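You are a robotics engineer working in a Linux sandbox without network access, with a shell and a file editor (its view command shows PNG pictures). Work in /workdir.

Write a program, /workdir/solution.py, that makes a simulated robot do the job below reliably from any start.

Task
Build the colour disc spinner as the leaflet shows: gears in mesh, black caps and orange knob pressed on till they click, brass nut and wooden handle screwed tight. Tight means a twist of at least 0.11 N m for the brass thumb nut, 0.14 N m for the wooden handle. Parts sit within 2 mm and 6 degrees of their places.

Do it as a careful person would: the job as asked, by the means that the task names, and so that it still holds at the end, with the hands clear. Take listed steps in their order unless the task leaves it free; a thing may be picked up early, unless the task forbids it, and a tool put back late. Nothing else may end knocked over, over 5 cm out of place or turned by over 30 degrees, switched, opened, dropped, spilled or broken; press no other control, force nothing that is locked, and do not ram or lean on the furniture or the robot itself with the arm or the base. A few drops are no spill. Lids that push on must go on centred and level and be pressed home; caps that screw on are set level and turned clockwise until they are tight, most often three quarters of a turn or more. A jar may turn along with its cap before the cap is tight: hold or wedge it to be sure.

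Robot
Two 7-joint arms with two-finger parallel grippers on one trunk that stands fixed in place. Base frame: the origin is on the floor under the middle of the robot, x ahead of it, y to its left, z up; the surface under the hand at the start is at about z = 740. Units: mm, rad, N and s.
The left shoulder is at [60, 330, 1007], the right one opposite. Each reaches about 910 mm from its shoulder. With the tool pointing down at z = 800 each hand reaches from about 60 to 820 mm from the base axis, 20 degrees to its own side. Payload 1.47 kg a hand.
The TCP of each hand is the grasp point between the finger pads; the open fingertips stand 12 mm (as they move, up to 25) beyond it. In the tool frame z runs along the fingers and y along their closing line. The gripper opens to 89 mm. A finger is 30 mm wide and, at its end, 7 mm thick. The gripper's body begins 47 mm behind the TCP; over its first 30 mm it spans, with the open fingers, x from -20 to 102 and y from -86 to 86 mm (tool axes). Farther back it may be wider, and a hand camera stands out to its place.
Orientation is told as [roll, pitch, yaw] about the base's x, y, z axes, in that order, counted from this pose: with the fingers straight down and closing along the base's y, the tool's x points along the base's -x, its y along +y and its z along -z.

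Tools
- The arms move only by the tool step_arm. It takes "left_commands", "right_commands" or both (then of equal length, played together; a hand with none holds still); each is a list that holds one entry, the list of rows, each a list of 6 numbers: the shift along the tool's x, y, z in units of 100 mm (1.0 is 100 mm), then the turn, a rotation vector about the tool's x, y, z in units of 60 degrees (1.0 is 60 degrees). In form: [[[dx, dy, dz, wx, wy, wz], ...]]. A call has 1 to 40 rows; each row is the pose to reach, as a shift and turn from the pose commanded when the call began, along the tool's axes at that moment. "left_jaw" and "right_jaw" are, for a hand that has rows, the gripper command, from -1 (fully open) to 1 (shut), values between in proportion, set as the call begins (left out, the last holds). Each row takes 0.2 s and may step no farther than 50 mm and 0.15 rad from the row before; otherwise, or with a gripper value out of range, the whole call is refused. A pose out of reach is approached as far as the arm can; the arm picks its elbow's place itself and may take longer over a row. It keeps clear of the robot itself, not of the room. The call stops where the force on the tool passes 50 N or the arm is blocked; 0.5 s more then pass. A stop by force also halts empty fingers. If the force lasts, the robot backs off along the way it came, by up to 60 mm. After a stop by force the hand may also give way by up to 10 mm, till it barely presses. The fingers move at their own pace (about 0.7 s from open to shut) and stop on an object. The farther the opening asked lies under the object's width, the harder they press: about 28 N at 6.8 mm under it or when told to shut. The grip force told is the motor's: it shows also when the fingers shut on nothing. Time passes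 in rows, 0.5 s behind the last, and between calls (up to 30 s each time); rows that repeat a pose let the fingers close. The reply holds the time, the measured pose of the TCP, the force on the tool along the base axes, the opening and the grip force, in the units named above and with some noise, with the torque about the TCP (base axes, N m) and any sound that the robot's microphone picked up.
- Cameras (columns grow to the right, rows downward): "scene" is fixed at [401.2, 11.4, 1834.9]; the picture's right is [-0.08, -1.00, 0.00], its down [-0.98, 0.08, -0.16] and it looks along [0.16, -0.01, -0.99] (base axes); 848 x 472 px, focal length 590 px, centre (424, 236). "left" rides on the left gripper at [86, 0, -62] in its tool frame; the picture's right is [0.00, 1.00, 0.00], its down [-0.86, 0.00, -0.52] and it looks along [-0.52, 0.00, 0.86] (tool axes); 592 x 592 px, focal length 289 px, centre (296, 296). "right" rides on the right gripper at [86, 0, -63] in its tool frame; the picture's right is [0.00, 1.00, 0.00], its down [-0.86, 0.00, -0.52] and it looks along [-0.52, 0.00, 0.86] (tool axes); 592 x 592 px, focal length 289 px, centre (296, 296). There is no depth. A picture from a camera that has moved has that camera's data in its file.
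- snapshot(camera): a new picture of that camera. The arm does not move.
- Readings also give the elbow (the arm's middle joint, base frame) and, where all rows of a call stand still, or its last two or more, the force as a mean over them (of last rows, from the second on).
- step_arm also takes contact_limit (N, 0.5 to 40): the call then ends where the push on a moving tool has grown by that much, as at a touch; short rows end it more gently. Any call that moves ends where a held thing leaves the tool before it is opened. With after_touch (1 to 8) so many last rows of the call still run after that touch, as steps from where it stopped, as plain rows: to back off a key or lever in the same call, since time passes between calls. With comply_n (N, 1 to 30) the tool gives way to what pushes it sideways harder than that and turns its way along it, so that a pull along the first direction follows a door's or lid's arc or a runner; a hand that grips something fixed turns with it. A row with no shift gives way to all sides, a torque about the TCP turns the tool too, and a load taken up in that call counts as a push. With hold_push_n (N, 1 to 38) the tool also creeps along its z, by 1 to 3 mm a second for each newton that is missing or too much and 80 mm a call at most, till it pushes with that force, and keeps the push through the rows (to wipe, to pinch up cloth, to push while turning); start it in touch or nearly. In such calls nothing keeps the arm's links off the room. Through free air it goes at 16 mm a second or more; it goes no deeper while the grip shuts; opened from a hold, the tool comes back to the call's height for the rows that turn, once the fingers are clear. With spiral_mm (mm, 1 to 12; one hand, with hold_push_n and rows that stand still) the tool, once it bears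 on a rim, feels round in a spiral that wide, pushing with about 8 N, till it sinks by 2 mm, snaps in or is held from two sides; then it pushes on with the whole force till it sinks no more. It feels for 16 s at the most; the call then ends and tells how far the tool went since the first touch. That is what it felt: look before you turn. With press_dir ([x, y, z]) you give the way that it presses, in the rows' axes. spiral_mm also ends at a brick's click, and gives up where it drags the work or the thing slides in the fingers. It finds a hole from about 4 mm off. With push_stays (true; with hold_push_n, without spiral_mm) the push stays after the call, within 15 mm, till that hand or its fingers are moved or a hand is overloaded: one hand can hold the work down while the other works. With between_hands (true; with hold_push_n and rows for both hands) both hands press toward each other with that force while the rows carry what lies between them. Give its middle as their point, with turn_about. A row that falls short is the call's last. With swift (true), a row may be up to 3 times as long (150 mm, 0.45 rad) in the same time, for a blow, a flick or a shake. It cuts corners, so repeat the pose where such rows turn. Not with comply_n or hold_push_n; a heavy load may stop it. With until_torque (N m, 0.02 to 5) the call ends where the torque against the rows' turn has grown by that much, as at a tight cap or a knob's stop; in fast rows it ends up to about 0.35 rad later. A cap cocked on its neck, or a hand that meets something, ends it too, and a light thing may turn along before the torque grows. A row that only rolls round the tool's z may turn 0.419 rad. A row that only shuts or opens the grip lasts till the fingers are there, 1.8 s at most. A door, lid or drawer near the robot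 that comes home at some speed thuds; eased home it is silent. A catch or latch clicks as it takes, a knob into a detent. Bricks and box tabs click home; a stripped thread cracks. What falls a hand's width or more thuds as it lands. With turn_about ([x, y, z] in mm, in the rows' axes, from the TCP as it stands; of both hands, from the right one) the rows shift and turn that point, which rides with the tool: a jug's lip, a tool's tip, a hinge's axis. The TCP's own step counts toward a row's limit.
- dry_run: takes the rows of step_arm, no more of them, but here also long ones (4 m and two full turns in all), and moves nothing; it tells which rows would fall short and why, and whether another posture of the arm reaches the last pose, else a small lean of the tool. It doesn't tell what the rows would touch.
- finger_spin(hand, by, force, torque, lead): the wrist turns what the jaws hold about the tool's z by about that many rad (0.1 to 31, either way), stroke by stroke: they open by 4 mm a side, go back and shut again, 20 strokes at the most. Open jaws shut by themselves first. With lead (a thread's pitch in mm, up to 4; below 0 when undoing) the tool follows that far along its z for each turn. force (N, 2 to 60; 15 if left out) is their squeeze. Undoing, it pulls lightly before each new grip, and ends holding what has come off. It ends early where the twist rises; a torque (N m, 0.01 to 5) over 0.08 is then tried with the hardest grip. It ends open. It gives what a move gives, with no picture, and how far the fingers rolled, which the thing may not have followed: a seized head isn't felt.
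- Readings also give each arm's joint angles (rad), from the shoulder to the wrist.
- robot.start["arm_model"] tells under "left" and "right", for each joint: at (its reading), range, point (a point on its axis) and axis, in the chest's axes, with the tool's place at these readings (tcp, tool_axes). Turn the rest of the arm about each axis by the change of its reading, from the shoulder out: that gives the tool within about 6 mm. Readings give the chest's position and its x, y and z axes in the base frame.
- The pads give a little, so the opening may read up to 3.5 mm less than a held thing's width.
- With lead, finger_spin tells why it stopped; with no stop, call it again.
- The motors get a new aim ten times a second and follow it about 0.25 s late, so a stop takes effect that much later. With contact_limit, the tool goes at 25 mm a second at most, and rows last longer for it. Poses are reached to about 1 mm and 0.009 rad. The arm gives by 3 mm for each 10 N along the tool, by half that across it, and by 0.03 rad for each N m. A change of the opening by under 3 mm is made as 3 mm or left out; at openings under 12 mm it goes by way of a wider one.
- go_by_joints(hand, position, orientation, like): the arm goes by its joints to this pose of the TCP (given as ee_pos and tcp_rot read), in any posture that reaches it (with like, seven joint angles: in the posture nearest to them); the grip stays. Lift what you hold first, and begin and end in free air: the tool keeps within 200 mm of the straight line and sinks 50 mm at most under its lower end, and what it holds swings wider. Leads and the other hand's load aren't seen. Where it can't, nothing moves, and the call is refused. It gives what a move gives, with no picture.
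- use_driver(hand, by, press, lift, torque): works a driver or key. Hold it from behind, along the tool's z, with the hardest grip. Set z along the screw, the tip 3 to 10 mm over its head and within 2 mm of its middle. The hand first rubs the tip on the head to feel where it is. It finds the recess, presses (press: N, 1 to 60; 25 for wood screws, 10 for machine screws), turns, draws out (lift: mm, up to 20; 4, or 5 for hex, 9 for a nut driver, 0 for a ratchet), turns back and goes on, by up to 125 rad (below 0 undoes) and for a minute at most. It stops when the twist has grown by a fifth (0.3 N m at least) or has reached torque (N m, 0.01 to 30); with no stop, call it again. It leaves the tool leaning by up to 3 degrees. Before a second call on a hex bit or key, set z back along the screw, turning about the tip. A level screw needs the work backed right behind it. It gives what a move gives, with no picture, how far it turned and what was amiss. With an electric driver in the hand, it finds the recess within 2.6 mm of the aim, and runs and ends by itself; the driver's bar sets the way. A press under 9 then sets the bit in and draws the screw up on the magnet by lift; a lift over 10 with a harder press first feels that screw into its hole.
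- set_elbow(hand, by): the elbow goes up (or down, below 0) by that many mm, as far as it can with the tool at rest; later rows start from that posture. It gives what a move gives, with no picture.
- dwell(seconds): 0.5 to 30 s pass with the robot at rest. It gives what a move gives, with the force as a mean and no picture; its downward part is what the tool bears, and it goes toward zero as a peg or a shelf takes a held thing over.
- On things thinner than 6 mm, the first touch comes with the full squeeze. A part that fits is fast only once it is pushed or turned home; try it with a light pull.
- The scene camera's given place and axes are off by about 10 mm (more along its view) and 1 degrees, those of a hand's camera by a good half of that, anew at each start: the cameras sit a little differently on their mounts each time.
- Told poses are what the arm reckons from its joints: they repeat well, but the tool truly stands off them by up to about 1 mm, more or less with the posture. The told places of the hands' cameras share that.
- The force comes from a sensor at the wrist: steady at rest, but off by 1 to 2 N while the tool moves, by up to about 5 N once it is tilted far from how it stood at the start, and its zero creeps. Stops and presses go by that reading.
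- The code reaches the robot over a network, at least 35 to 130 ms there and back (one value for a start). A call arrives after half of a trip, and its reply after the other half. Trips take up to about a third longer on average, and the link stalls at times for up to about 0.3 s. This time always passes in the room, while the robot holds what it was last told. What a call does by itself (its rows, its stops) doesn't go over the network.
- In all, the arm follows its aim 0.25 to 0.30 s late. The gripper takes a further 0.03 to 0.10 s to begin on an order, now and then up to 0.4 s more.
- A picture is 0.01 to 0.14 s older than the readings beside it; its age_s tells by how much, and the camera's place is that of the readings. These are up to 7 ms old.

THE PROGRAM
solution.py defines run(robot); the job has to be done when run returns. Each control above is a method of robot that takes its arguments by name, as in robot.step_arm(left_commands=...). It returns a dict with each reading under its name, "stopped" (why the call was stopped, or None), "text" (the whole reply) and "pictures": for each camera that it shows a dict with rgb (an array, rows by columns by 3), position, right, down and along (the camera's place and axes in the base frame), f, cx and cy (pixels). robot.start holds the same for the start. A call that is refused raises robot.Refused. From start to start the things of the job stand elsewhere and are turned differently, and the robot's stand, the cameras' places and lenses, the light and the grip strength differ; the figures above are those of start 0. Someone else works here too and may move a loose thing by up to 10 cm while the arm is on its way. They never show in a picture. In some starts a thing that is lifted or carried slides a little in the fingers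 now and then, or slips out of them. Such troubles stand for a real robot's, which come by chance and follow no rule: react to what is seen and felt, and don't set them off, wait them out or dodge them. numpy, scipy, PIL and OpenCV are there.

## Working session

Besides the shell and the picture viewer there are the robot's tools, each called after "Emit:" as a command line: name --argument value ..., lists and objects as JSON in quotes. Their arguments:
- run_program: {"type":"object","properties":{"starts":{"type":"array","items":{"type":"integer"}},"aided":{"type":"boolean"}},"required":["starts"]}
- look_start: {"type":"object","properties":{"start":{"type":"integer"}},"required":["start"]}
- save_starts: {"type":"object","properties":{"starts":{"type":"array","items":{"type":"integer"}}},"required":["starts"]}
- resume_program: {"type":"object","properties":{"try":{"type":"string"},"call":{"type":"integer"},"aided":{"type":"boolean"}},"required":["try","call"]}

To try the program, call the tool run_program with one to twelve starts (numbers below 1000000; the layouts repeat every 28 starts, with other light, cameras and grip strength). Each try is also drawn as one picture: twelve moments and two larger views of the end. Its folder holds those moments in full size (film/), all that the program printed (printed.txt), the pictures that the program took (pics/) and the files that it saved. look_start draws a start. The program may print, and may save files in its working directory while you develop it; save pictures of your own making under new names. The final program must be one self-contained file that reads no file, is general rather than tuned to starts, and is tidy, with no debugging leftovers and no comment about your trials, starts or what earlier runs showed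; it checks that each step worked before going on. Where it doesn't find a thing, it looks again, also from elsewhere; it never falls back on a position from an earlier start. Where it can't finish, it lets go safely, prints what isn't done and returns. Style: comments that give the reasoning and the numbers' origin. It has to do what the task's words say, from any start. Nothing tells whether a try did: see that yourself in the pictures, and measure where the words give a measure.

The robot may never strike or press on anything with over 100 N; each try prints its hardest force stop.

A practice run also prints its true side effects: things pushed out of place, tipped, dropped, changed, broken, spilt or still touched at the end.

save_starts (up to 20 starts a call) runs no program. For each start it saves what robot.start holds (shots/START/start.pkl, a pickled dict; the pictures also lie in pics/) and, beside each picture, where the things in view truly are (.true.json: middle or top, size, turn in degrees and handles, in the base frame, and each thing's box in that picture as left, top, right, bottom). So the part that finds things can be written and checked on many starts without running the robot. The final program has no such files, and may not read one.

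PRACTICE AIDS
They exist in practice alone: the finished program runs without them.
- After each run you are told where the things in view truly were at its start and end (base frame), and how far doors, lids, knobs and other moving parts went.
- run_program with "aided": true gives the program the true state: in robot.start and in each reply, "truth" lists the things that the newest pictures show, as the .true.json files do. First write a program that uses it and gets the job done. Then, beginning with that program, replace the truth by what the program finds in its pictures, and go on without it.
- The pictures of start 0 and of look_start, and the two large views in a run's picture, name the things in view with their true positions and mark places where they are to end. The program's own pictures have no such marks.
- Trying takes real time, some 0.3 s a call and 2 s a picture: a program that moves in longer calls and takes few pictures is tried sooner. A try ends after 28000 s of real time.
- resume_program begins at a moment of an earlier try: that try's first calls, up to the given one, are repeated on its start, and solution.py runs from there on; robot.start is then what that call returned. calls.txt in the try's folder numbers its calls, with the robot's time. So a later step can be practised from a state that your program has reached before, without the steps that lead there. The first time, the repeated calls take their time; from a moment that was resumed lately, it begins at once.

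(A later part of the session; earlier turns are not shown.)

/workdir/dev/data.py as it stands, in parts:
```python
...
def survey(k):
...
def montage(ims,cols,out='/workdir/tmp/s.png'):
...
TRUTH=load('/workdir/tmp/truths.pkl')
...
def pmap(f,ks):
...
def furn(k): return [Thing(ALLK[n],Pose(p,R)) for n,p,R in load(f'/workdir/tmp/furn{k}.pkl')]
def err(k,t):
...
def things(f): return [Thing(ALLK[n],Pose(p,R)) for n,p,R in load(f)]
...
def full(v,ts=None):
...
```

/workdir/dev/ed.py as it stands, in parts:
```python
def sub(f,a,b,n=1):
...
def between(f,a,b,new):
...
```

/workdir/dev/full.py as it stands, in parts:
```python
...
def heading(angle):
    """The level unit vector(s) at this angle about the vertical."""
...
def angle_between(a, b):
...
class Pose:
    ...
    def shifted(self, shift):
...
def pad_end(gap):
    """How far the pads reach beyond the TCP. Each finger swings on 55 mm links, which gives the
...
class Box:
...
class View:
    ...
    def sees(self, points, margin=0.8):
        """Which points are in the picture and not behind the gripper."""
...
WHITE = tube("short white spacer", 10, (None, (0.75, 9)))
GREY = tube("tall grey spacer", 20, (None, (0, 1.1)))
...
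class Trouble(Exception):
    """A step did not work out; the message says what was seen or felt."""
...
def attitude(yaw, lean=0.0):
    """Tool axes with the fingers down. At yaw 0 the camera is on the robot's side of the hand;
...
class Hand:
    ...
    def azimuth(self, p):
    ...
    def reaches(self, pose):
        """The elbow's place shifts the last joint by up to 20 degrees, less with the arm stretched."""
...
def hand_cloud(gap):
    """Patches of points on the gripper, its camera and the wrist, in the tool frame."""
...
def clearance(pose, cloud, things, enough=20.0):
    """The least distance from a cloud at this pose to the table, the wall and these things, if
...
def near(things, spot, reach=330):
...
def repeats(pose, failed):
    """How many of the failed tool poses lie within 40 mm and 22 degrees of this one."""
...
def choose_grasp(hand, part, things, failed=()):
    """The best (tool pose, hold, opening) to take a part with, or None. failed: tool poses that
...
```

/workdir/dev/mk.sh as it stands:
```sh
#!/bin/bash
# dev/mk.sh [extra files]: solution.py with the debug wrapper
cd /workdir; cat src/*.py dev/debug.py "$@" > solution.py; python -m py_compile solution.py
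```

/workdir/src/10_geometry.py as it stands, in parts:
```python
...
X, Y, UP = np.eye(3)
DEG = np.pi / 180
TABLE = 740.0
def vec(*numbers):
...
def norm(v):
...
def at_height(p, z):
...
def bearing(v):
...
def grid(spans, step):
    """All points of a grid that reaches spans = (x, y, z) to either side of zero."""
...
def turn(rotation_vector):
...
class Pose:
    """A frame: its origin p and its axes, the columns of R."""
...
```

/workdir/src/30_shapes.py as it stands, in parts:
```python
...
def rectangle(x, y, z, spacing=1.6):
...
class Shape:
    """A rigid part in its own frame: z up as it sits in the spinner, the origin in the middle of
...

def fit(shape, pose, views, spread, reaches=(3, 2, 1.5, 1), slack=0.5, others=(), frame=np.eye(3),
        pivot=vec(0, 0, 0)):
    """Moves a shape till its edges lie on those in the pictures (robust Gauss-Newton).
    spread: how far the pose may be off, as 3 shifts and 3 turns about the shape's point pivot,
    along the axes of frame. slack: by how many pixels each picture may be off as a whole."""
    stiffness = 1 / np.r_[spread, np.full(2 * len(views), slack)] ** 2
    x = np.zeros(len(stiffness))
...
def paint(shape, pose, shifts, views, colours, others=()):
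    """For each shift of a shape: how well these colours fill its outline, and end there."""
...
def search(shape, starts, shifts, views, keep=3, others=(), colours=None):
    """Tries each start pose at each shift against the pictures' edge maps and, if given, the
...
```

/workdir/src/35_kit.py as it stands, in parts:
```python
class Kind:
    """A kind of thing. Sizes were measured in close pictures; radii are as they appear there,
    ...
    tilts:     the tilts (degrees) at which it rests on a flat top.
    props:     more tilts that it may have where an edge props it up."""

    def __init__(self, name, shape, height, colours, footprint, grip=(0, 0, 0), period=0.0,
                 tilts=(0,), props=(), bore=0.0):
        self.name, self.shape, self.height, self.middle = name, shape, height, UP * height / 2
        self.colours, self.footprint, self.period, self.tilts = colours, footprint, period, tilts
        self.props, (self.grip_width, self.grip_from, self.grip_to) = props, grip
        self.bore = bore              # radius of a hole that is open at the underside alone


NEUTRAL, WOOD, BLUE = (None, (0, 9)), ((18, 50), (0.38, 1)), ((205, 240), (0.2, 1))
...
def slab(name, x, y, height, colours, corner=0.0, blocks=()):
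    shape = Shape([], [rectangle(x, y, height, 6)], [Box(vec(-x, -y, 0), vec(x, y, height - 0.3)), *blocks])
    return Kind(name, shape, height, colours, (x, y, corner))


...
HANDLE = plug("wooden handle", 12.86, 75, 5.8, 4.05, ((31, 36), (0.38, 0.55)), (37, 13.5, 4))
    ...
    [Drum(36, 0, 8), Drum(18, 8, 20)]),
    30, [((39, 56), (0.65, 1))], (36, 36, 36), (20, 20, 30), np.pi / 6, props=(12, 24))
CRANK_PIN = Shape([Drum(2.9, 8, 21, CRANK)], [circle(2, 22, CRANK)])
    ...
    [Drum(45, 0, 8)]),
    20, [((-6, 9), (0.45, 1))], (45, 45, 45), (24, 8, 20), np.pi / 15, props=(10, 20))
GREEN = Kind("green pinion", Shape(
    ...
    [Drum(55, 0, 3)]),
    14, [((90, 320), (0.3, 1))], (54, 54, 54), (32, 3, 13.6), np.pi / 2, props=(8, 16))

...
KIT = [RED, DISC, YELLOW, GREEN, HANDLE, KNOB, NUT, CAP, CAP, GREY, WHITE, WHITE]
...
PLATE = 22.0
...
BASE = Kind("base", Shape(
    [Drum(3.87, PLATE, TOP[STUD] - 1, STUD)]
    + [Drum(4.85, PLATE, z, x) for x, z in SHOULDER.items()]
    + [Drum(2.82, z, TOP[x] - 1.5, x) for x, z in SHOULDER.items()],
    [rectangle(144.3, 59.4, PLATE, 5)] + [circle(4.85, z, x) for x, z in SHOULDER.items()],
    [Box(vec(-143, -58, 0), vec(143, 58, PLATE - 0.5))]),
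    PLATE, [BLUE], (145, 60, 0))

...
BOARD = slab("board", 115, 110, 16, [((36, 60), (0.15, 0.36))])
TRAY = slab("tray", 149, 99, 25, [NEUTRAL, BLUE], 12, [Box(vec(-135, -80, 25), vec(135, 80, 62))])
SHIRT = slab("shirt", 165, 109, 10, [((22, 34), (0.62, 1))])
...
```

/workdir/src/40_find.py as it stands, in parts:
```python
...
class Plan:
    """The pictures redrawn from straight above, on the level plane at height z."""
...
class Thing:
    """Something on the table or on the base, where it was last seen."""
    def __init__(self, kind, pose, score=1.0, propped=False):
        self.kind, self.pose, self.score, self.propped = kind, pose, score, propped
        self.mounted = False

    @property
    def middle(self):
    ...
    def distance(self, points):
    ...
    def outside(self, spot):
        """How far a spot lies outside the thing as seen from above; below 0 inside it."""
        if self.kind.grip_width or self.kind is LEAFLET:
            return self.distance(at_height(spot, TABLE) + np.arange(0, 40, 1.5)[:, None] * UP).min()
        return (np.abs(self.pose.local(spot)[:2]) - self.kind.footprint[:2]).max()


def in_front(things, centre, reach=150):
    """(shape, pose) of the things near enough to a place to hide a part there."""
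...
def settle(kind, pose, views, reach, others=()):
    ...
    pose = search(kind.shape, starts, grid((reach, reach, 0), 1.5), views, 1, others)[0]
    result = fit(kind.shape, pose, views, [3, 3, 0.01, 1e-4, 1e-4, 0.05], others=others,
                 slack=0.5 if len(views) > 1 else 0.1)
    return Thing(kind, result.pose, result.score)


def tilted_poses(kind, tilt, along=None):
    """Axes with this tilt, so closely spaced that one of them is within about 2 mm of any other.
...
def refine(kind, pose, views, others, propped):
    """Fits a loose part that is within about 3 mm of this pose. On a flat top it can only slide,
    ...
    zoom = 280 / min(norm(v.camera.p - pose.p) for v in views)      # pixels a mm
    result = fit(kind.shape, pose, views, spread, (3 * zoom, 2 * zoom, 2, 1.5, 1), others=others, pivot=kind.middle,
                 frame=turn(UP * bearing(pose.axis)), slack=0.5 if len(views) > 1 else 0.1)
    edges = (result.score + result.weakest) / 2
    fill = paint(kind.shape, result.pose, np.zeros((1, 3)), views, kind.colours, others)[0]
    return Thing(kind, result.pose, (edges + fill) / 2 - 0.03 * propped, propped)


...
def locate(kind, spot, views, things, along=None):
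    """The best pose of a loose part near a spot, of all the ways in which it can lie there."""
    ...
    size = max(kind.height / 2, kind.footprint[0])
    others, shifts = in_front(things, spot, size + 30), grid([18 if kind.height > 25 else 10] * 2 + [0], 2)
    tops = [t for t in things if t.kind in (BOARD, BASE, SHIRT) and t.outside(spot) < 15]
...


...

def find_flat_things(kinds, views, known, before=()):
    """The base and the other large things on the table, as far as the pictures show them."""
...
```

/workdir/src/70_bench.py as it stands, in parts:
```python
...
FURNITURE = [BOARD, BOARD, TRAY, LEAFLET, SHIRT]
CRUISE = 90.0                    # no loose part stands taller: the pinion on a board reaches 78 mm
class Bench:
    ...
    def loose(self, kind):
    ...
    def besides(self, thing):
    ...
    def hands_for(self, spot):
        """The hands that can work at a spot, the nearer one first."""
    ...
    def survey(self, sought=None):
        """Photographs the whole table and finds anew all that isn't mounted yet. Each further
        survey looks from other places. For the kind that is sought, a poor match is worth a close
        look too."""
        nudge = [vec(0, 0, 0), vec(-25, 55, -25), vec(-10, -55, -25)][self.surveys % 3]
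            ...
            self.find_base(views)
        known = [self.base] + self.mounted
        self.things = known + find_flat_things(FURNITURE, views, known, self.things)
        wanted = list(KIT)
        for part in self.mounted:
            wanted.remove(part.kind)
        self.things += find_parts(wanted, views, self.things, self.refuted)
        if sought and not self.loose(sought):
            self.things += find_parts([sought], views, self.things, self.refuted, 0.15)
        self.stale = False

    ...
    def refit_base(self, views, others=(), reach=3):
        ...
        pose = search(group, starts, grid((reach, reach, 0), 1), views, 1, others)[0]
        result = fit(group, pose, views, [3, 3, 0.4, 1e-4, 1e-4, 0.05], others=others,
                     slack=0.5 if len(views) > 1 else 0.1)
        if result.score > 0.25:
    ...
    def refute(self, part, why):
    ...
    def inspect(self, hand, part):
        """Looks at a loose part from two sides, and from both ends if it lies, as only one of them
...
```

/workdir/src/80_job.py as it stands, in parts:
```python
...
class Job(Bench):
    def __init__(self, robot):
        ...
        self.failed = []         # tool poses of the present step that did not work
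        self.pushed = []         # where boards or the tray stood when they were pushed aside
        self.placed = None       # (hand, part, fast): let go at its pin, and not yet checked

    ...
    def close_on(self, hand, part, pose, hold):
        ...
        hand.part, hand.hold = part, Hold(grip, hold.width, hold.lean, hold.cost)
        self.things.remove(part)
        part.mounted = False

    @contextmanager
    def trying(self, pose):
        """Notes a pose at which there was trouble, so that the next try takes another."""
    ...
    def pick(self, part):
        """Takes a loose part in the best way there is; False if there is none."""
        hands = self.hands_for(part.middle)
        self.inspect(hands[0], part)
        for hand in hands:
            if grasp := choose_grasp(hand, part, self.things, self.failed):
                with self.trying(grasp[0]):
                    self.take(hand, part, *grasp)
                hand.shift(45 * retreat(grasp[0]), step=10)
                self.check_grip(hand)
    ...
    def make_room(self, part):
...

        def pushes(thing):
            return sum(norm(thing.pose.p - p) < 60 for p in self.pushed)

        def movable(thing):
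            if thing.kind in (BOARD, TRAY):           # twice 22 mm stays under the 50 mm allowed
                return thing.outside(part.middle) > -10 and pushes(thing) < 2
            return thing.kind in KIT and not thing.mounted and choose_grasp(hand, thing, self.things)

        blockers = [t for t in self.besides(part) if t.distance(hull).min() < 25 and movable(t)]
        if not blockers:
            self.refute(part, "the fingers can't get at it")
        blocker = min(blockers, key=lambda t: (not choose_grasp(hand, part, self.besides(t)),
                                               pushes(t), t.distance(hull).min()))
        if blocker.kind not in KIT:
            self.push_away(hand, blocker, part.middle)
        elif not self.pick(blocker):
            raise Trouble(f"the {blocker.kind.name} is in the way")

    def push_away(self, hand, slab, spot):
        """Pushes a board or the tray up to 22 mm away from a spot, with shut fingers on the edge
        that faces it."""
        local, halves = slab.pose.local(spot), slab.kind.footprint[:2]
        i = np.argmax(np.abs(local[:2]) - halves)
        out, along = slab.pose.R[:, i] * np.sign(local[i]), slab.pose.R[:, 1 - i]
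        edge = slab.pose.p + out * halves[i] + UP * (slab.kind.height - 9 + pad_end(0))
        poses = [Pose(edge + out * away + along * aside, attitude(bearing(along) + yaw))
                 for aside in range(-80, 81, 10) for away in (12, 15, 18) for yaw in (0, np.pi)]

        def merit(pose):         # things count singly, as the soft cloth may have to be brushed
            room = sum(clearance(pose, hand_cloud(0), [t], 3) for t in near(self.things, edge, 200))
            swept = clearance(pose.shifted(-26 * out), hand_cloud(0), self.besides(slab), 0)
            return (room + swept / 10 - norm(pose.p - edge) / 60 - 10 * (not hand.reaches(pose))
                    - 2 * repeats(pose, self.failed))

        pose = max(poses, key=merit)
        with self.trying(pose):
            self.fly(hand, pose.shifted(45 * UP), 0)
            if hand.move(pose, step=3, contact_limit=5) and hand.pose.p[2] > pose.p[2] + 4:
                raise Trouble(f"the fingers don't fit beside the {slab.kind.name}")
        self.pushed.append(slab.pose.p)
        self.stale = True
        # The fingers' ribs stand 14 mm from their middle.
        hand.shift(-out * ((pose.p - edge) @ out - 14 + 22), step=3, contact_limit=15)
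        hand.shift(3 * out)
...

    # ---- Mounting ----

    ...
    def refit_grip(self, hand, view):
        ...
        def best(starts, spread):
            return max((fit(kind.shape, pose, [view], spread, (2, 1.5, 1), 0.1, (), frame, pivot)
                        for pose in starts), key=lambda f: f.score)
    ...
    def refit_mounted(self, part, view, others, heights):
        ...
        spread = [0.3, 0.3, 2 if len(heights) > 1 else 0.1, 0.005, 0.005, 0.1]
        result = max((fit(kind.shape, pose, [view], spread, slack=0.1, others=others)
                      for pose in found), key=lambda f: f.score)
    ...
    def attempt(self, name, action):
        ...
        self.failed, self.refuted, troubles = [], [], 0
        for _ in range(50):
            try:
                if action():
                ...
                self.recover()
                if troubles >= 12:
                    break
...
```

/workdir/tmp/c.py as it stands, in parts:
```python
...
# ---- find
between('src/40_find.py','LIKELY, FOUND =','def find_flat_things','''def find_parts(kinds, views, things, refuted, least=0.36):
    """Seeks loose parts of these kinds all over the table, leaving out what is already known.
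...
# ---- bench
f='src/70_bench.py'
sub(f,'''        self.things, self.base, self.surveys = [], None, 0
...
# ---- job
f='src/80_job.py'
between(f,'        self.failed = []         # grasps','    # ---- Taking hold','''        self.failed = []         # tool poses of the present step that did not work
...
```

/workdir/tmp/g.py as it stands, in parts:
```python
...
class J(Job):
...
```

```bash
cd /workdir && cat dev/ed.py && cat > tmp/e.py <<'EOF'
from ed import *
K='35_kit.py';F='40_find.py';B='70_bench.py';J='80_job.py'
sub(K,'''    props:     more tilts that it may have where an edge props it up."""

    def __init__(self, name, shape, height, colours, footprint, grip=(0, 0, 0), period=0.0,
                 tilts=(0,), props=(), bore=0.0):''','''    props:     more tilts that it may have where an edge props it up.
    bore:      the radius of a hole that is open at the underside alone.
    deck:      the height of a wide face on which a part can lie."""

    def __init__(self, name, shape, height, colours, footprint, grip=(0, 0, 0), period=0.0,
                 tilts=(0,), props=(), bore=0.0, deck=0.0):''')
sub(K,'''        self.props, (self.grip_width, self.grip_from, self.grip_to) = props, grip
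        self.bore = bore              # radius of a hole that is open at the underside alone
''','''        self.grip_width, self.grip_from, self.grip_to = grip
        self.props, self.bore, self.deck = props, bore, deck
''')
sub(K,'''    shape = Shape([], [rectangle(x, y, height, 6)], [Box(vec(-x, -y, 0), vec(x, y, height - 0.3)), *blocks])
    return Kind(name, shape, height, colours, (x, y, corner))''','''    body = Box(vec(-x, -y, 0), vec(x, y, height - 0.3))
    return Kind(name, Shape([], [rectangle(x, y, height, 6)], [body, *blocks]), height, colours,
                (x, y, corner), deck=0 if blocks else height)''')
sub(K,"np.pi / 6, props=(12, 24))","np.pi / 6, props=(12, 24), deck=8)")
sub(K,"np.pi / 15, props=(10, 20))","np.pi / 15, props=(10, 20), deck=8)")
sub(K,"np.pi / 2, props=(8, 16))","np.pi / 2, props=(8, 16), deck=3)")
sub(K,"PLATE, [BLUE], (145, 60, 0))","PLATE, [BLUE], (145, 60, 0), deck=PLATE)")
sub(F,'''            return self.distance(at_height(spot, TABLE) + np.arange(0, 40, 1.5)[:, None] * UP).min()
''','''            foot = at_height(spot, (self.pose @ self.kind.shape.hull)[:, 2].min())
            return self.distance(foot + np.arange(0, 40, 1.5)[:, None] * UP).min()
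''')
sub(F,'''    result = fit(kind.shape, pose, views, spread, (3 * zoom, 2 * zoom, 2, 1.5, 1), others=others, pivot=kind.middle,
                 frame=turn(UP * bearing(pose.axis)), slack=0.5 if len(views) > 1 else 0.1)
    edges = (result.score + result.weakest) / 2
    fill = paint(kind.shape, result.pose, np.zeros((1, 3)), views, kind.colours, others)[0]
    return Thing(kind, result.pose, (edges + fill) / 2 - 0.03 * propped, propped)
''','''    result = fit(kind.shape, pose, views, spread, (3 * zoom, 2 * zoom, 2, 1.5, 1), others,
                 turn(UP * bearing(pose.axis)), kind.middle)
    edges = (result.score + result.weakest) / 2
    fill = paint(kind.shape, result.pose, np.zeros((1, 3)), views, kind.colours, others)[0]
    share = 0.2 if kind is HANDLE else 0.5            # the handle has nearly the table's colour
    return Thing(kind, result.pose, edges + share * (fill - edges) - 0.03 * propped, propped)
''')
between(F,'''    others, shifts = in_front(things, spot, size + 30)''','''def find_flat_things''','''    others = in_front(things, spot, size + 30)
    shifts = grid([18 if kind.height > 25 else 10] * 2 + [0], 2)
    floors = {t.pose.p[2] + t.kind.deck: t for t in things if t.kind.deck and t.outside(spot) < 15}
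    if all(t.outside(spot) > -15 for t in things if t.kind in (BOARD, BASE)):
        floors[TABLE] = None
    ways = [(tilt, level, 0, False) for tilt in kind.tilts for level in floors]
    if any(abs(t.outside(spot)) < size + 5 for t in things):
        ways += [(tilt, min(floors), rise, True) for tilt in kind.props for rise in (0, 5)]
    found = []
    for tilt, level, rise, propped in ways:
        starts = [Pose(at_height(spot - R @ kind.middle,
                                 level + rise - (kind.shape.hull @ R[2]).min()), R)
                  for R in tilted_poses(kind, tilt * DEG, along)]
        for pose in search(kind.shape, starts, shifts, views, 2, others, kind.colours):
            part = refine(kind, pose, views, others, propped)
            # It can neither stick in another thing nor hang in the air beside its support.
            sunk = -min([0] + [t.distance(part.pose @ kind.shape.hull).min() for t in things
                               if t.kind is not SHIRT and t.distance(spot) < 2 * size])
            afloat = level > TABLE + 6 and floors[level].outside(part.middle) > 2
            part.score -= 0.04 * max(sunk - 2, 0) + 0.2 * afloat
            found.append(part)
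    return max(found, key=lambda t: t.score)


def seek(kind, count, spots, views, things, refuted):
    """The best finds of so many parts of a kind at these (spot, yaw), which are tried in turn till
    there are enough good ones. refuted: finds that a close look didn't bear out; they come last."""
    tried = []
    for spot, yaw in spots:
        part = locate(kind, spot, views, things, yaw if kind is HANDLE else None)
        part.score -= sum(0.15 for t in refuted
                          if t.kind is kind and norm(t.middle - part.middle) < 15)
        twins = [t for t in tried if norm(t.middle - part.middle) < 12]
        if all(t.score < part.score for t in twins):
            tried = [t for t in tried if t not in twins] + [part]
        if sum(t.score > 0.52 for t in tried) >= count:
            break
    return sorted(tried, key=lambda t: -t.score)[:count]


def table_plan(views, height):
    return Plan(views, vec(560, 0, height), (360, 700), 2)


def find_parts(kinds, views, things, refuted, before=()):
    """Seeks loose parts of these kinds, where they were before and then all over the table but
    for the things that are known. Parts score from 0.4 up, look-alikes under that."""
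    plan, found = table_plan(views, TABLE + 18), []
    for kind in dict.fromkeys(kinds):
        known = things + found
        solid = [t for t in known if t.kind not in (BOARD, SHIRT, BASE)]
        spots = [(t.middle, bearing(t.pose.axis)) for t in before if t.kind is kind]
        spots += [s for s in plan.spots(kind, 60) if all(t.outside(s[0]) > 1 for t in solid)]
        finds = seek(kind, kinds.count(kind), spots[:10 + len(refuted)], views, known, refuted)
        found += [t for t in finds if t.score > 0.36]
    return found


def find_stray(kind, views, things, refuted):
    """Seeks a part that may have fallen anywhere, even onto a gear or the disc. A poor match is
    worth a close look too."""
    spots = table_plan(views, TABLE + 18).spots(kind, 12 + len(refuted))
    for wheel in (t for t in things if t.kind in KIT and t.kind.deck):
        plan = table_plan(views, wheel.pose.p[2] + wheel.kind.deck + 8)
        spots += [s for s in plan.spots(kind, 200) if wheel.outside(s[0]) < 5][:3]
    return [t for t in seek(kind, 1, spots, views, things, refuted) if t.score > 0.15]


''')
sub(B,'''        known = [self.base] + self.mounted
        self.things = known + find_flat_things(FURNITURE, views, known, self.things)
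''','''        known = [self.base] + self.mounted
        before = [t for t in self.things if t not in known]
        self.things = known + find_flat_things(FURNITURE, views, known, before)
''')
sub(B,'''        self.things += find_parts(wanted, views, self.things, self.refuted)
        if sought and not self.loose(sought):
            self.things += find_parts([sought], views, self.things, self.refuted, 0.15)
''','''        self.things += find_parts(wanted, views, self.things, self.refuted, before)
        if sought and not self.loose(sought):
            self.things += find_stray(sought, views, self.things, self.refuted)
''')
sub(B,'''        survey looks from other places. For the kind that is sought, a poor match is worth a close
        look too."""''','''        survey looks from other places. The kind that is needed now is sought harder."""''')
S='30_shapes.py'
sub(S,'''def fit(shape, pose, views, spread, reaches=(3, 2, 1.5, 1), slack=0.5, others=(), frame=np.eye(3),
        pivot=vec(0, 0, 0)):''','''def fit(shape, pose, views, spread, reaches=(3, 2, 1.5, 1), others=(), frame=np.eye(3),
        pivot=vec(0, 0, 0)):''')
sub(S,'''    along the axes of frame. slack: by how many pixels each picture may be off as a whole."""
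''','''    along the axes of frame."""
    slack = 0.5 if len(views) > 1 else 0.1            # pixels by which a whole picture may be off
''')
sub(F,'''    result = fit(kind.shape, pose, views, [3, 3, 0.01, 1e-4, 1e-4, 0.05], others=others,
                 slack=0.5 if len(views) > 1 else 0.1)''','''    result = fit(kind.shape, pose, views, [3, 3, 0.01, 1e-4, 1e-4, 0.05], others=others)''')
sub(B,'''        result = fit(group, pose, views, [3, 3, 0.4, 1e-4, 1e-4, 0.05], others=others,
                     slack=0.5 if len(views) > 1 else 0.1)''','''        result = fit(group, pose, views, [3, 3, 0.4, 1e-4, 1e-4, 0.05], others=others)''')
sub(J,"(2, 1.5, 1), 0.1, (), frame, pivot)","(2, 1.5, 1), (), frame, pivot)")
sub(J,"spread, slack=0.1, others=others)","spread, others=others)")
EOF
dev/py tmp/e.py; grep -n "slack" src/*.py; cat dev/py; sed -n 1,111p src/10_geometry.py
```

```text
def sub(f,a,b,n=1):
    f='/workdir/'+f
    s=open(f).read(); assert a in s,(f,a); open(f,'w').write(s.replace(a,b,n))
def between(f,a,b,new):
    f='/workdir/'+f
    s=open(f).read(); i=s.index(a); j=s.index(b,i+1) if b else len(s); open(f,'w').write(s[:i]+new+s[j:])
src/30_shapes.py:101:def fit(shape, pose, views, spread, reaches=(3, 2, 1.5, 1), slack=0.5, others=(), frame=np.eye(3),
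src/30_shapes.py:105:    along the axes of frame. slack: by how many pixels each picture may be off as a whole."""
src/30_shapes.py:106:    stiffness = 1 / np.r_[spread, np.full(2 * len(views), slack)] ** 2
src/40_find.py:115:                 slack=0.5 if len(views) > 1 else 0.1)
src/40_find.py:137:                 frame=turn(UP * bearing(pose.axis)), slack=0.5 if len(views) > 1 else 0.1)
src/70_bench.py:137:                     slack=0.5 if len(views) > 1 else 0.1)
src/80_job.py:320:        result = max((fit(kind.shape, pose, [view], spread, slack=0.1, others=others)
#!/bin/bash
cd /workdir; bash dev/build.sh; OPENBLAS_NUM_THREADS=1 PYTHONPATH=/workdir/dev:$PYTHONPATH timeout ${T:-500} python "$@"
from contextlib import contextmanager, suppress
from functools import cache, cached_property, partial

import cv2
import numpy as np
from scipy import ndimage
from scipy.spatial.transform import Rotation

# ---------------------------------------------------------------------------------------------
# Geometry. Lengths are in mm; angles are in rad unless a name or a comment says degrees.
# ---------------------------------------------------------------------------------------------

X, Y, UP = np.eye(3)
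DEG = np.pi / 180
TABLE = 740.0


def vec(*numbers):
    return np.array(numbers, float)


def norm(v):
    return np.linalg.norm(v, axis=-1)


def unit(v):
    return v / np.maximum(norm(v), 1e-12)[..., None]


def flat(v):
    return v * vec(1, 1, 0)


def at_height(p, z):
    return vec(p[0], p[1], z)


def heading(angle):
    """The level unit vector(s) at this angle about the vertical."""
    return np.stack([np.cos(angle), np.sin(angle), np.zeros_like(angle)], -1)


def bearing(v):
    return np.arctan2(v[1], v[0])


def wrap(angle, period=2 * np.pi):
    return (angle + period / 2) % period - period / 2


def grid(spans, step):
    """All points of a grid that reaches spans = (x, y, z) to either side of zero."""
    ticks = [np.arange(-round(s / step), round(s / step) + 1) * step for s in spans]
    return np.stack(np.meshgrid(*ticks), -1).reshape(-1, 3)


def turn(rotation_vector):
    return cv2.Rodrigues(np.asarray(rotation_vector, float))[0]


def turn_vector(R):
    return Rotation.from_matrix(R).as_rotvec()


def angle_between(a, b):
    return np.arccos(np.clip(unit(a) @ unit(b), -1, 1))


def swing(a, b):
    """The rotation vector of the shortest turn that takes direction a to direction b."""
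    axis = np.cross(a, b)
    if norm(axis) < 1e-9:
        axis = np.cross(a, X if abs(a[0]) < 0.9 else Y)
    return unit(axis) * angle_between(a, b)


class Pose:
    """A frame: its origin p and its axes, the columns of R."""

    def __init__(self, p, R=np.eye(3)):
        self.p, self.R = np.array(p, float), np.array(R, float)

    def __matmul__(self, other):
        if isinstance(other, Pose):
            return Pose(self @ other.p, self.R @ other.R)
        return np.asarray(other, float) @ self.R.T + self.p

    def inverse(self):
        return Pose(-self.p @ self.R, self.R.T)

    def local(self, points):
        return (points - self.p) @ self.R

    def shifted(self, shift):
        return Pose(self.p + shift, self.R)

    def turned(self, rotation_vector, about=None):
        Q, about = turn(rotation_vector), self.p if about is None else about
        return Pose(about + Q @ (self.p - about), Q @ self.R)

    @property
    def axis(self):
        return self.R[:, 2]

    @property
    def yaw(self):
        return bearing(self.R[:, 0])

    @property
    def tilt(self):
        return angle_between(self.axis, UP)Traceback (most recent call last):
  File "/workdir/tmp/e.py", line 3, in <module>
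    sub(K,'''    props:     more tilts that it may have where an edge props it up."""
    ~~~^^^^^^^^^^^^^^^^^^^^^^^^^^^^^^^^^^^^^^^^^^^^^^^^^^^^^^^^^^^^^^^^^^^^^^^^^^^^^^
    
    
    ...<5 lines>...
        def __init__(self, name, shape, height, colours, footprint, grip=(0, 0, 0), period=0.0,
        ^^^^^^^^^^^^^^^^^^^^^^^^^^^^^^^^^^^^^^^^^^^^^^^^^^^^^^^^^^^^^^^^^^^^^^^^^^^^^^^^^^^^^^^
                     tilts=(0,), props=(), bore=0.0, deck=0.0):''')
                     ^^^^^^^^^^^^^^^^^^^^^^^^^^^^^^^^^^^^^^^^^^^^^^
  File "/workdir/dev/ed.py", line 3, in sub
    s=open(f).read(); assert a in s,(f,a); open(f,'w').write(s.replace(a,b,n))
      ~~~~^^^
FileNotFoundError: [Errno 2] No such file or directory: '/workdir/35_kit.py'
```

```bash
cd /workdir && sed -i "s#f='/workdir/'+f#f='/workdir/'+('src/'+f if f[0].isdigit() else f)#" dev/ed.py && dev/py tmp/e.py && cat > tmp/e.py <<'EOF'
from ed import *
K='35_kit.py';F='40_find.py';B='70_bench.py';J='80_job.py'
sub(J,'''        self.pushed = []         # where boards or the tray stood when they were pushed aside
''','''        self.pushed = []         # where boards or the tray stood before each push
''')
between(J,'''        def pushes(thing):
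''','''    # ---- Mounting ----''','''        def movable(thing):
            if thing.kind in (BOARD, TRAY):
                return thing.outside(part.middle) > -10 and self.leeway(thing) > 8
            return (thing.kind in KIT and not thing.mounted
                    and choose_grasp(hand, thing, self.things))

        blockers = [t for t in self.besides(part) if t.distance(hull).min() < 25 and movable(t)]
        if not blockers:
            self.refute(part, "the fingers can't get at it")
        blocker = min(blockers, key=lambda t: (not choose_grasp(hand, part, self.besides(t)),
                                               -self.leeway(t), t.distance(hull).min()))
        if blocker.kind not in KIT:
            self.push_away(hand, blocker, part.middle)
        elif not self.pick(blocker):
            raise Trouble(f"the {blocker.kind.name} is in the way")

    def leeway(self, slab):
        """How far a board or the tray may be pushed next. All its pushes, three at most, stay well
        under the 50 mm that the task allows."""
        moved = [d for p in self.pushed if (d := norm(slab.pose.p - p)) < 60]
        return min(22, 42 - max(moved, default=0)) * (len(moved) < 3)

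    def push_away(self, hand, slab, spot):
        """Pushes a board or the tray away from a spot, with shut fingers on the edge that faces
        it. Fingers that lean away from the shoulder reach farther."""
        local, halves = slab.pose.local(spot), slab.kind.footprint[:2]
        i = np.argmax(np.abs(local[:2]) - halves)
        out, along = slab.pose.R[:, i] * np.sign(local[i]), slab.pose.R[:, 1 - i]
        edge = slab.pose.p + out * halves[i] + UP * (slab.kind.height - 9)
        cloud, leans = hand_cloud(0), heading(hand.azimuth(edge) - np.pi / 2) * DEG
        axes = [turn(leans * lean) @ attitude(bearing(along) + yaw)
                for lean in (0, 10, 20) for yaw in (0, np.pi)]
        poses = [Pose(edge + out * away + along * aside - R[:, 2] * pad_end(0), R)
                 for aside in range(-80, 81, 10) for away in (12, 15, 18) for R in axes]

        def merit(pose):         # things count singly, as the soft cloth may have to be brushed
            if not hand.reaches(pose.shifted(45 * UP)):
                return -np.inf
            room = sum(clearance(pose, cloud, [t], 3) for t in near(self.things, edge, 200))
            swept = clearance(pose.shifted(-26 * out), cloud, self.besides(slab), 0)
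            return (room + swept / 10 - norm(pose.p - edge) / 60 - angle_between(pose.axis, -UP)
                    - 2 * repeats(pose, self.failed))

        pose = max(poses, key=merit)
        way = min(slab.distance(pose @ points).min() for points in cloud) + self.leeway(slab)
        with self.trying(pose):
            self.fly(hand, pose.shifted(45 * UP), 0)
            if hand.move(pose, step=3, contact_limit=5) and hand.pose.p[2] > pose.p[2] + 4:
                raise Trouble(f"the fingers don't fit beside the {slab.kind.name}")
        self.pushed.append(slab.pose.p)
        self.stale = True
        hand.shift(-way * out, step=3, contact_limit=15)
        hand.shift(3 * out)
        self.rise(hand, CRUISE)

''')
sub(J,'''        hands = self.hands_for(part.middle)
        self.inspect(hands[0], part)
        for hand in hands:
''','''        hands = self.hands_for(part.middle)
        part.tries += 1
        if part.tries > 4:
            self.refute(part, f"what looks like it at {part.middle.round()} can't be taken")
        self.inspect(hands[0], part)
        for hand in hands:
''')
sub(J,'''        self.things.remove(part)
        part.mounted = False
''','''        self.things.remove(part)
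        part.mounted, part.tries = False, 0
''')
sub(F,'''        self.mounted = False
''','''        self.mounted, self.tries = False, 0           # tries: to take it, since it was last held
''')
sub(J,'''        for _ in range(50):
''','''        for _ in range(80):
''')
sub(J,"if troubles >= 12:","if troubles >= 20:")
EOF
dev/py tmp/e.py; grep -n "slack" src/*.py; cat tmp/mem.py; cat tmp/g.py | head -50
```

```text
src/30_shapes.py:106:    slack = 0.5 if len(views) > 1 else 0.1            # pixels by which a whole picture may be off
src/30_shapes.py:107:    stiffness = 1 / np.r_[spread, np.full(2 * len(views), slack)] ** 2
import sys,pickle,resource,time
sys.path.insert(0,'/workdir/dev')
from full import *
rss('import')
V=[];S=[]
for n in range(17):
    d=pickle.load(open(f'/workdir/runs/020_start8/v{n:03d}.pkl','rb'));d['rgb']=cv2.imdecode(d['png'],1);S.append(d)
m=pickle.load(open(f'/workdir/runs/020_start8/v020.pkl','rb'))
sh=[(d,Pose(d['p'],d['R']),d['gap']) for d in S]
M={'left':calibrate([sh[:7],sh[7:9]]),'right':calibrate([sh[9:15],sh[15:17]])};G={'left':white_balance(S[:7]),'right':white_balance(S[9:15])}
rss('calib')
V=[View(d,Pose(d['p'],d['R']),d['gap'],M[d['hand']],G[d['hand']]) for d in S if d['gap']>80]
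rss('views')
b=find_flat_things([BASE],V,[]);rss('base')
W=b+find_flat_things(FURNITURE,V,b);rss('furn')
W+=find_parts(list(KIT),V,W,[]);rss('parts')
for t in W: print(t.kind.name,t.middle.round(1),round(t.score,3))
from data import *
class J(Job):
    def __init__(s,W):
        s.things=W;s.hands=(FL,FR);s.failed=[];s.pushed=[];s.refuted=[];s.log=''
    def pick(s,p): s.log+=f' pick {p.kind.name};';s.things.remove(p);return True
    def fly(s,h,p,*a): s.pose=p.shifted(-45*UP)
    def rise(s,*a): pass
class H(Hand):
    def move(s,*a,**k): return None
    def shift(s,by,**k):
        if norm(by)>5: s.by=by
FL.__class__=FR.__class__=H
def one(k):
    W=[t for t in things(f'tmp/all{k}.pkl') if t.kind is not BASE];out=''
    for K in (HANDLE,GREY,WHITE,YELLOW,GREEN,RED,CAP,KNOB,DISC,NUT):
        for t in [t for t in W if t.kind is K]:
            h=FL if t.middle[1]>0 else FR;j=J(W)
            for i in range(5):
                g=choose_grasp(h,t,W)
                if g: break
                n=len(j.pushed)
                try: j.make_room(t)
                except Trouble as e: j.log+=str(e);W.append(t);break
                if len(j.pushed)>n:
                    b=next(b for b in W if b.pose.p is j.pushed[-1])
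                    room=clearance(j.pose,hand_cloud(0),W,5)
                    d=unit(h.by)*22
                    for o in W:
                        if o is not b and o.kind in KIT and b.outside(o.middle)<0: o.pose=o.pose.shifted(d)
                    b.pose=b.pose.shifted(d);j.log+=f' push {b.kind.name} {d.round()} at {j.pose.p.round()} room {room:.1f};'
            if j.log: out+=f'{k} {K.name} {t.middle.round()}: {j.log} -> {g and round(g[1].cost,1)}\n'
            if t in W: W.remove(t)
    return out[:-1]
pmap(one,[0,2,4,7])
```

```bash
cd /workdir && cat > tmp/sv.py <<'EOF'
from data import *
def one(k):
    V=survey(k); W=furn(k); t0=time.process_time()
    P=find_parts(list(KIT),V,W,[])
    bad=[f'{t.kind.name} s={t.score:.2f} err {err(k,t)[0]:.0f} tilt {err(k,t)[1]:.0f}' for t in P if err(k,t)[0]>7 or abs(err(k,t)[1])>20]
    miss=list(KIT)
    for t in P: miss.remove(t.kind)
    h=[t for t in P if t.kind is HANDLE]
    return f'{k} {time.process_time()-t0:.0f}s handle {h and round(h[0].score,2)} min {min(t.score for t in P):.2f} miss {[m.name for m in miss]} {bad}'
pmap(one,range(28))
EOF
time dev/py tmp/sv.py
```

```text
0 25s handle 0.66 min 0.46 miss [] []
1 20s handle 0.58 min 0.55 miss [] []
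2 26s handle 0.63 min 0.51 miss [] []
3 20s handle 0.61 min 0.53 miss [] []
4 27s handle 0.51 min 0.50 miss [] []
5 30s handle 0.48 min 0.45 miss [] []
6 15s handle 0.54 min 0.49 miss [] []
7 18s handle 0.46 min 0.46 miss [] []
8 18s handle 0.54 min 0.46 miss [] []
9 27s handle 0.67 min 0.50 miss [] []
10 11s handle 0.55 min 0.55 miss [] []
11 11s handle 0.68 min 0.47 miss [] []
12 18s handle 0.67 min 0.59 miss [] []
13 10s handle 0.66 min 0.57 miss [] []
14 17s handle 0.58 min 0.55 miss [] []
15 12s handle 0.54 min 0.51 miss [] []
16 17s handle 0.57 min 0.56 miss [] []
17 13s handle 0.64 min 0.58 miss [] []
18 9s handle 0.56 min 0.56 miss [] []
19 16s handle 0.65 min 0.56 miss [] []
20 20s handle 0.6 min 0.49 miss [] []
21 24s handle 0.44 min 0.44 miss [] []
22 25s handle 0.43 min 0.43 miss [] []
23 18s handle 0.71 min 0.57 miss [] []
24 17s handle 0.66 min 0.56 miss [] []
25 20s handle 0.5 min 0.47 miss [] []
26 20s handle 0.7 min 0.54 miss [] []
27 19s handle 0.64 min 0.48 miss [] []
real	4m31.346s
user	8m47.587s
sys	0m2.238s
```

```bash
cd /workdir && sed -i 's/pmap(one,\[0,2,4,7\])/pmap(one,range(28))/; s/d=unit(h.by)\*22/d=unit(h.by)*22;j.log+=f" lean {angle_between(j.pose.axis,-UP)\/DEG:.0f} way {norm(h.by):.0f}"/' tmp/g.py && time dev/py tmp/g.py
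```

```text
0 orange knob [ 733. -465.  748.]:  lean 0 way 26 push board [ 0. 22. -0.] at [ 680. -470.  771.] room -5.8; -> 23.2
2 orange knob [ 777. -466.  748.]:  lean 0 way 26 push board [-0. 22.  0.] at [ 680. -469.  771.] room -5.8; lean 0 way 25 push tray [  0. -22.  -0.] at [ 685. -466.  780.] room 3.2; -> 16.3
4 wooden handle [ 800. -414.  753.]:  lean 0 way 25 push tray [ -0. -22.   0.] at [ 686. -418.  780.] room 3.2; -> 22.6
4 short white spacer [783. 309. 750.]:  lean 10 way 24 push board [-22.  -1.  -0.] at [789. 273. 770.] room 2.5; -> 17.4
7 black cap [ 596. -420.  749.]:  lean 0 way 25 push tray [  0. -22.   0.] at [ 645. -418.  780.] room 3.2; -> 16.0
10 tall grey spacer [645. 538. 750.]: the fingers can't get at it -> None
10 short white spacer [586. 540. 745.]: the fingers can't get at it -> None
real	2m50.799s
user	5m34.712s
sys	0m2.713s
```

```bash
cd /workdir && cat > tmp/a.py <<'EOF'
from data import *
W=[t for t in things('tmp/all10.pkl') if t.kind is not BASE]
for t in W: print(t.kind.name,t.pose.p,round(t.pose.yaw/DEG,1),round(t.pose.tilt/DEG))
for K in (GREY,WHITE):
  for t in [t for t in W if t.kind is K]:
    hull=t.pose@t.kind.shape.hull
    print(K.name,t.middle,[(o.kind.name,round(o.distance(hull).min(),1)) for o in W if o is not t and o.distance(hull).min()<40])
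print([ (q['name'],q['centre'],q['yaw'],q.get('size')) for q in TRUTH[10] if 'shirt' in q['name']])
V=survey(10); t=[t for t in W if t.kind is GREY][0]
sh=[t for t in W if t.kind is SHIRT][0]
vs=sorted([v for v in V if v.sees(t.middle[None])[0]],key=lambda v:norm(v.camera.p-t.middle))[:2]
montage([full(v,[(o.kind.shape,o.pose) for o in W]) for v in vs],2)
EOF
dev/py tmp/a.py; grep -A22 -m1 "> survey" runs/021_start10/log.txt | grep -i "shirt\|spacer"; dev/lg 021_start10 | grep "take \|make_room\|!!" | cut -c1-170 | head
```

```text
board [677.43 381.27 740.  ] -93.1 0
board [ 673.91 -170.19  740.  ] 85.9 0
tray [ 683.48 -436.53  740.  ] 179.9 0
leaflet [837.86 108.69 740.  ] -89.9 70
shirt [694.01 606.56 740.  ] 176.8 0
red crank gear [587.81 299.15 755.72] 0.3 0
rainbow disc [ 716.58 -133.61  755.35] -4.1 0
yellow double gear [756.88 301.03 755.83] 16.3 0
green pinion [613.3  450.24 756.03] 7.5 0
wooden handle [ 637.92 -185.14  768.87] 22.5 90
orange knob [ 637.28 -304.39  744.75] 2.4 42
brass nut [ 756.43 -270.3   755.52] -0.0 0
black cap [ 576.32 -133.58  755.84] 0.0 0
black cap [588.99 -68.4  755.84] 0.0 0
tall grey spacer [645.34 537.67 739.88] 0.0 0
short white spacer [585.86 540.   740.01] 0.0 0
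short white spacer [612.27 377.97 755.62] 0.0 0
tall grey spacer [645.33 537.65 749.88] [('board', np.float64(29.5)), ('shirt', np.float64(0.1)), ('short white spacer', np.float64(39.8))]
short white spacer [585.86 540.   745.01] [('board', np.float64(28.6)), ('shirt', np.float64(-0.0)), ('tall grey spacer', np.float64(39.8))]
short white spacer [612.27 377.97 760.62] [('board', np.float64(-0.1)), ('red crank gear', np.float64(27.7))]
        shirt [695.16 657.02 745.  ] tilt 0 az 145 yaw -180.0 s=0.35
        tall grey spacer [645.46 538.43 749.57] tilt 0 az -114 yaw -0.0 s=0.74
        short white spacer [585.96 540.86 744.82] tilt 0 az -17 yaw 0.0 s=0.65
        short white spacer [612.19 378.25 760.2 ] tilt 0 az 66 yaw -0.0 s=0.57
[ 126.0 #65] take right [ 622.33 -146.76  786.9 ] off-vertical 20 grip [-32.51   0.    31.  ] slant [ 0.94  0.   -0.34] lean -70 cost 11.0 gap 40
[ 164.5 #80] take right [ 369.04 -259.67  809.63] off-vertical 0 grip [ 0.    0.   69.37] slant [ 0.  0. -1.] lean None cost -0.9 gap 40
[ 186.5 #90]   !! aim_at it has slid in the fingers
[ 204.9 #99] take right [ 370.5  -261.16  809.56] off-vertical 0 grip [ 0.    0.   69.37] slant [ 0.  0. -1.] lean None cost -0.9 gap 40
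[ 332.5 #124] take left [646.19 530.75 773.96] off-vertical 0 grip [-8.    0.   33.82] slant [ 0.  0. -1.] lean None cost 4.8 gap 34
[ 374.2 #144] take left [587.01 531.95 768.11] off-vertical 5 grip [-11.44   0.    26.8 ] slant [ 0.09  0.   -1.  ] lean -5 cost 14.8 gap 34
[ 413.2 #161] take left [370.66 260.16 766.96] off-vertical 0 grip [ 0.    0.   26.82] slant [ 0.  0. -1.] lean None cost 3.5 gap 34
[ 451.4 #180] take left [612.9  378.46 782.88] off-vertical 0 grip [ 0.    0.   26.82] slant [ 0.  0. -1.] lean None cost 3.5 gap 34
[ 493.3 #201] take left [757.72 301.06 803.08] off-vertical 0 grip [ 0.    0.   46.82] slant [ 0.  0. -1.] lean None cost 2.8 gap 34
[ 531.0 #220] take left [614.02 450.6  803.64] off-vertical 1 grip [ 0.    0.   47.67] slant [ 0.  0. -1.] lean None cost -0.2 gap 40Traceback (most recent call last):
  File "/workdir/tmp/a.py", line 8, in <module>
    print([ (q['name'],q['centre'],q['yaw'],q.get('size')) for q in TRUTH[10] if 'shirt' in q['name']])
                                   ~^^^^^^^
KeyError: 'yaw'
```

View /workdir/tmp/s.png

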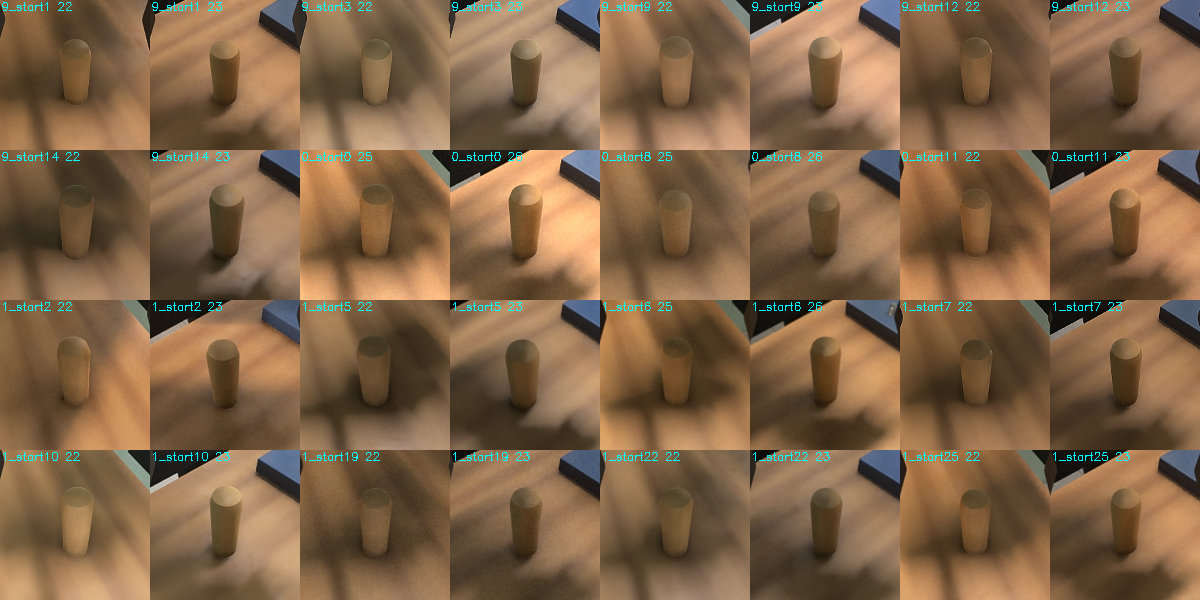

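```bash
cd /workdir && cat > tmp/e.py <<'EOF'
from ed import *
K='35_kit.py';F='40_find.py';B='70_bench.py';J='80_job.py'
sub(J,'''        blockers = [t for t in self.besides(part) if t.distance(hull).min() < 25 and movable(t)]
        if not blockers:
            self.refute(part, "the fingers can't get at it")
''','''        around = [t for t in self.besides(part) if t.distance(hull).min() < 25]
        blockers = [t for t in around if movable(t)]
        if not blockers:
            shirts = [t for t in around if t.kind is SHIRT]
            if not shirts:
                self.refute(part, "the fingers can't get at it")
            return self.things.remove(shirts[0])      # its outline is unsure, and cloth gives way
''')
sub(J,'''            raise Trouble(f"the {blocker.kind.name} is in the way")
''','''            raise Trouble(f"the {blocker.kind.name} is in the way")
        return None
''')
EOF
dev/py tmp/e.py; dev/mk.sh
```

```text
(no output)
```

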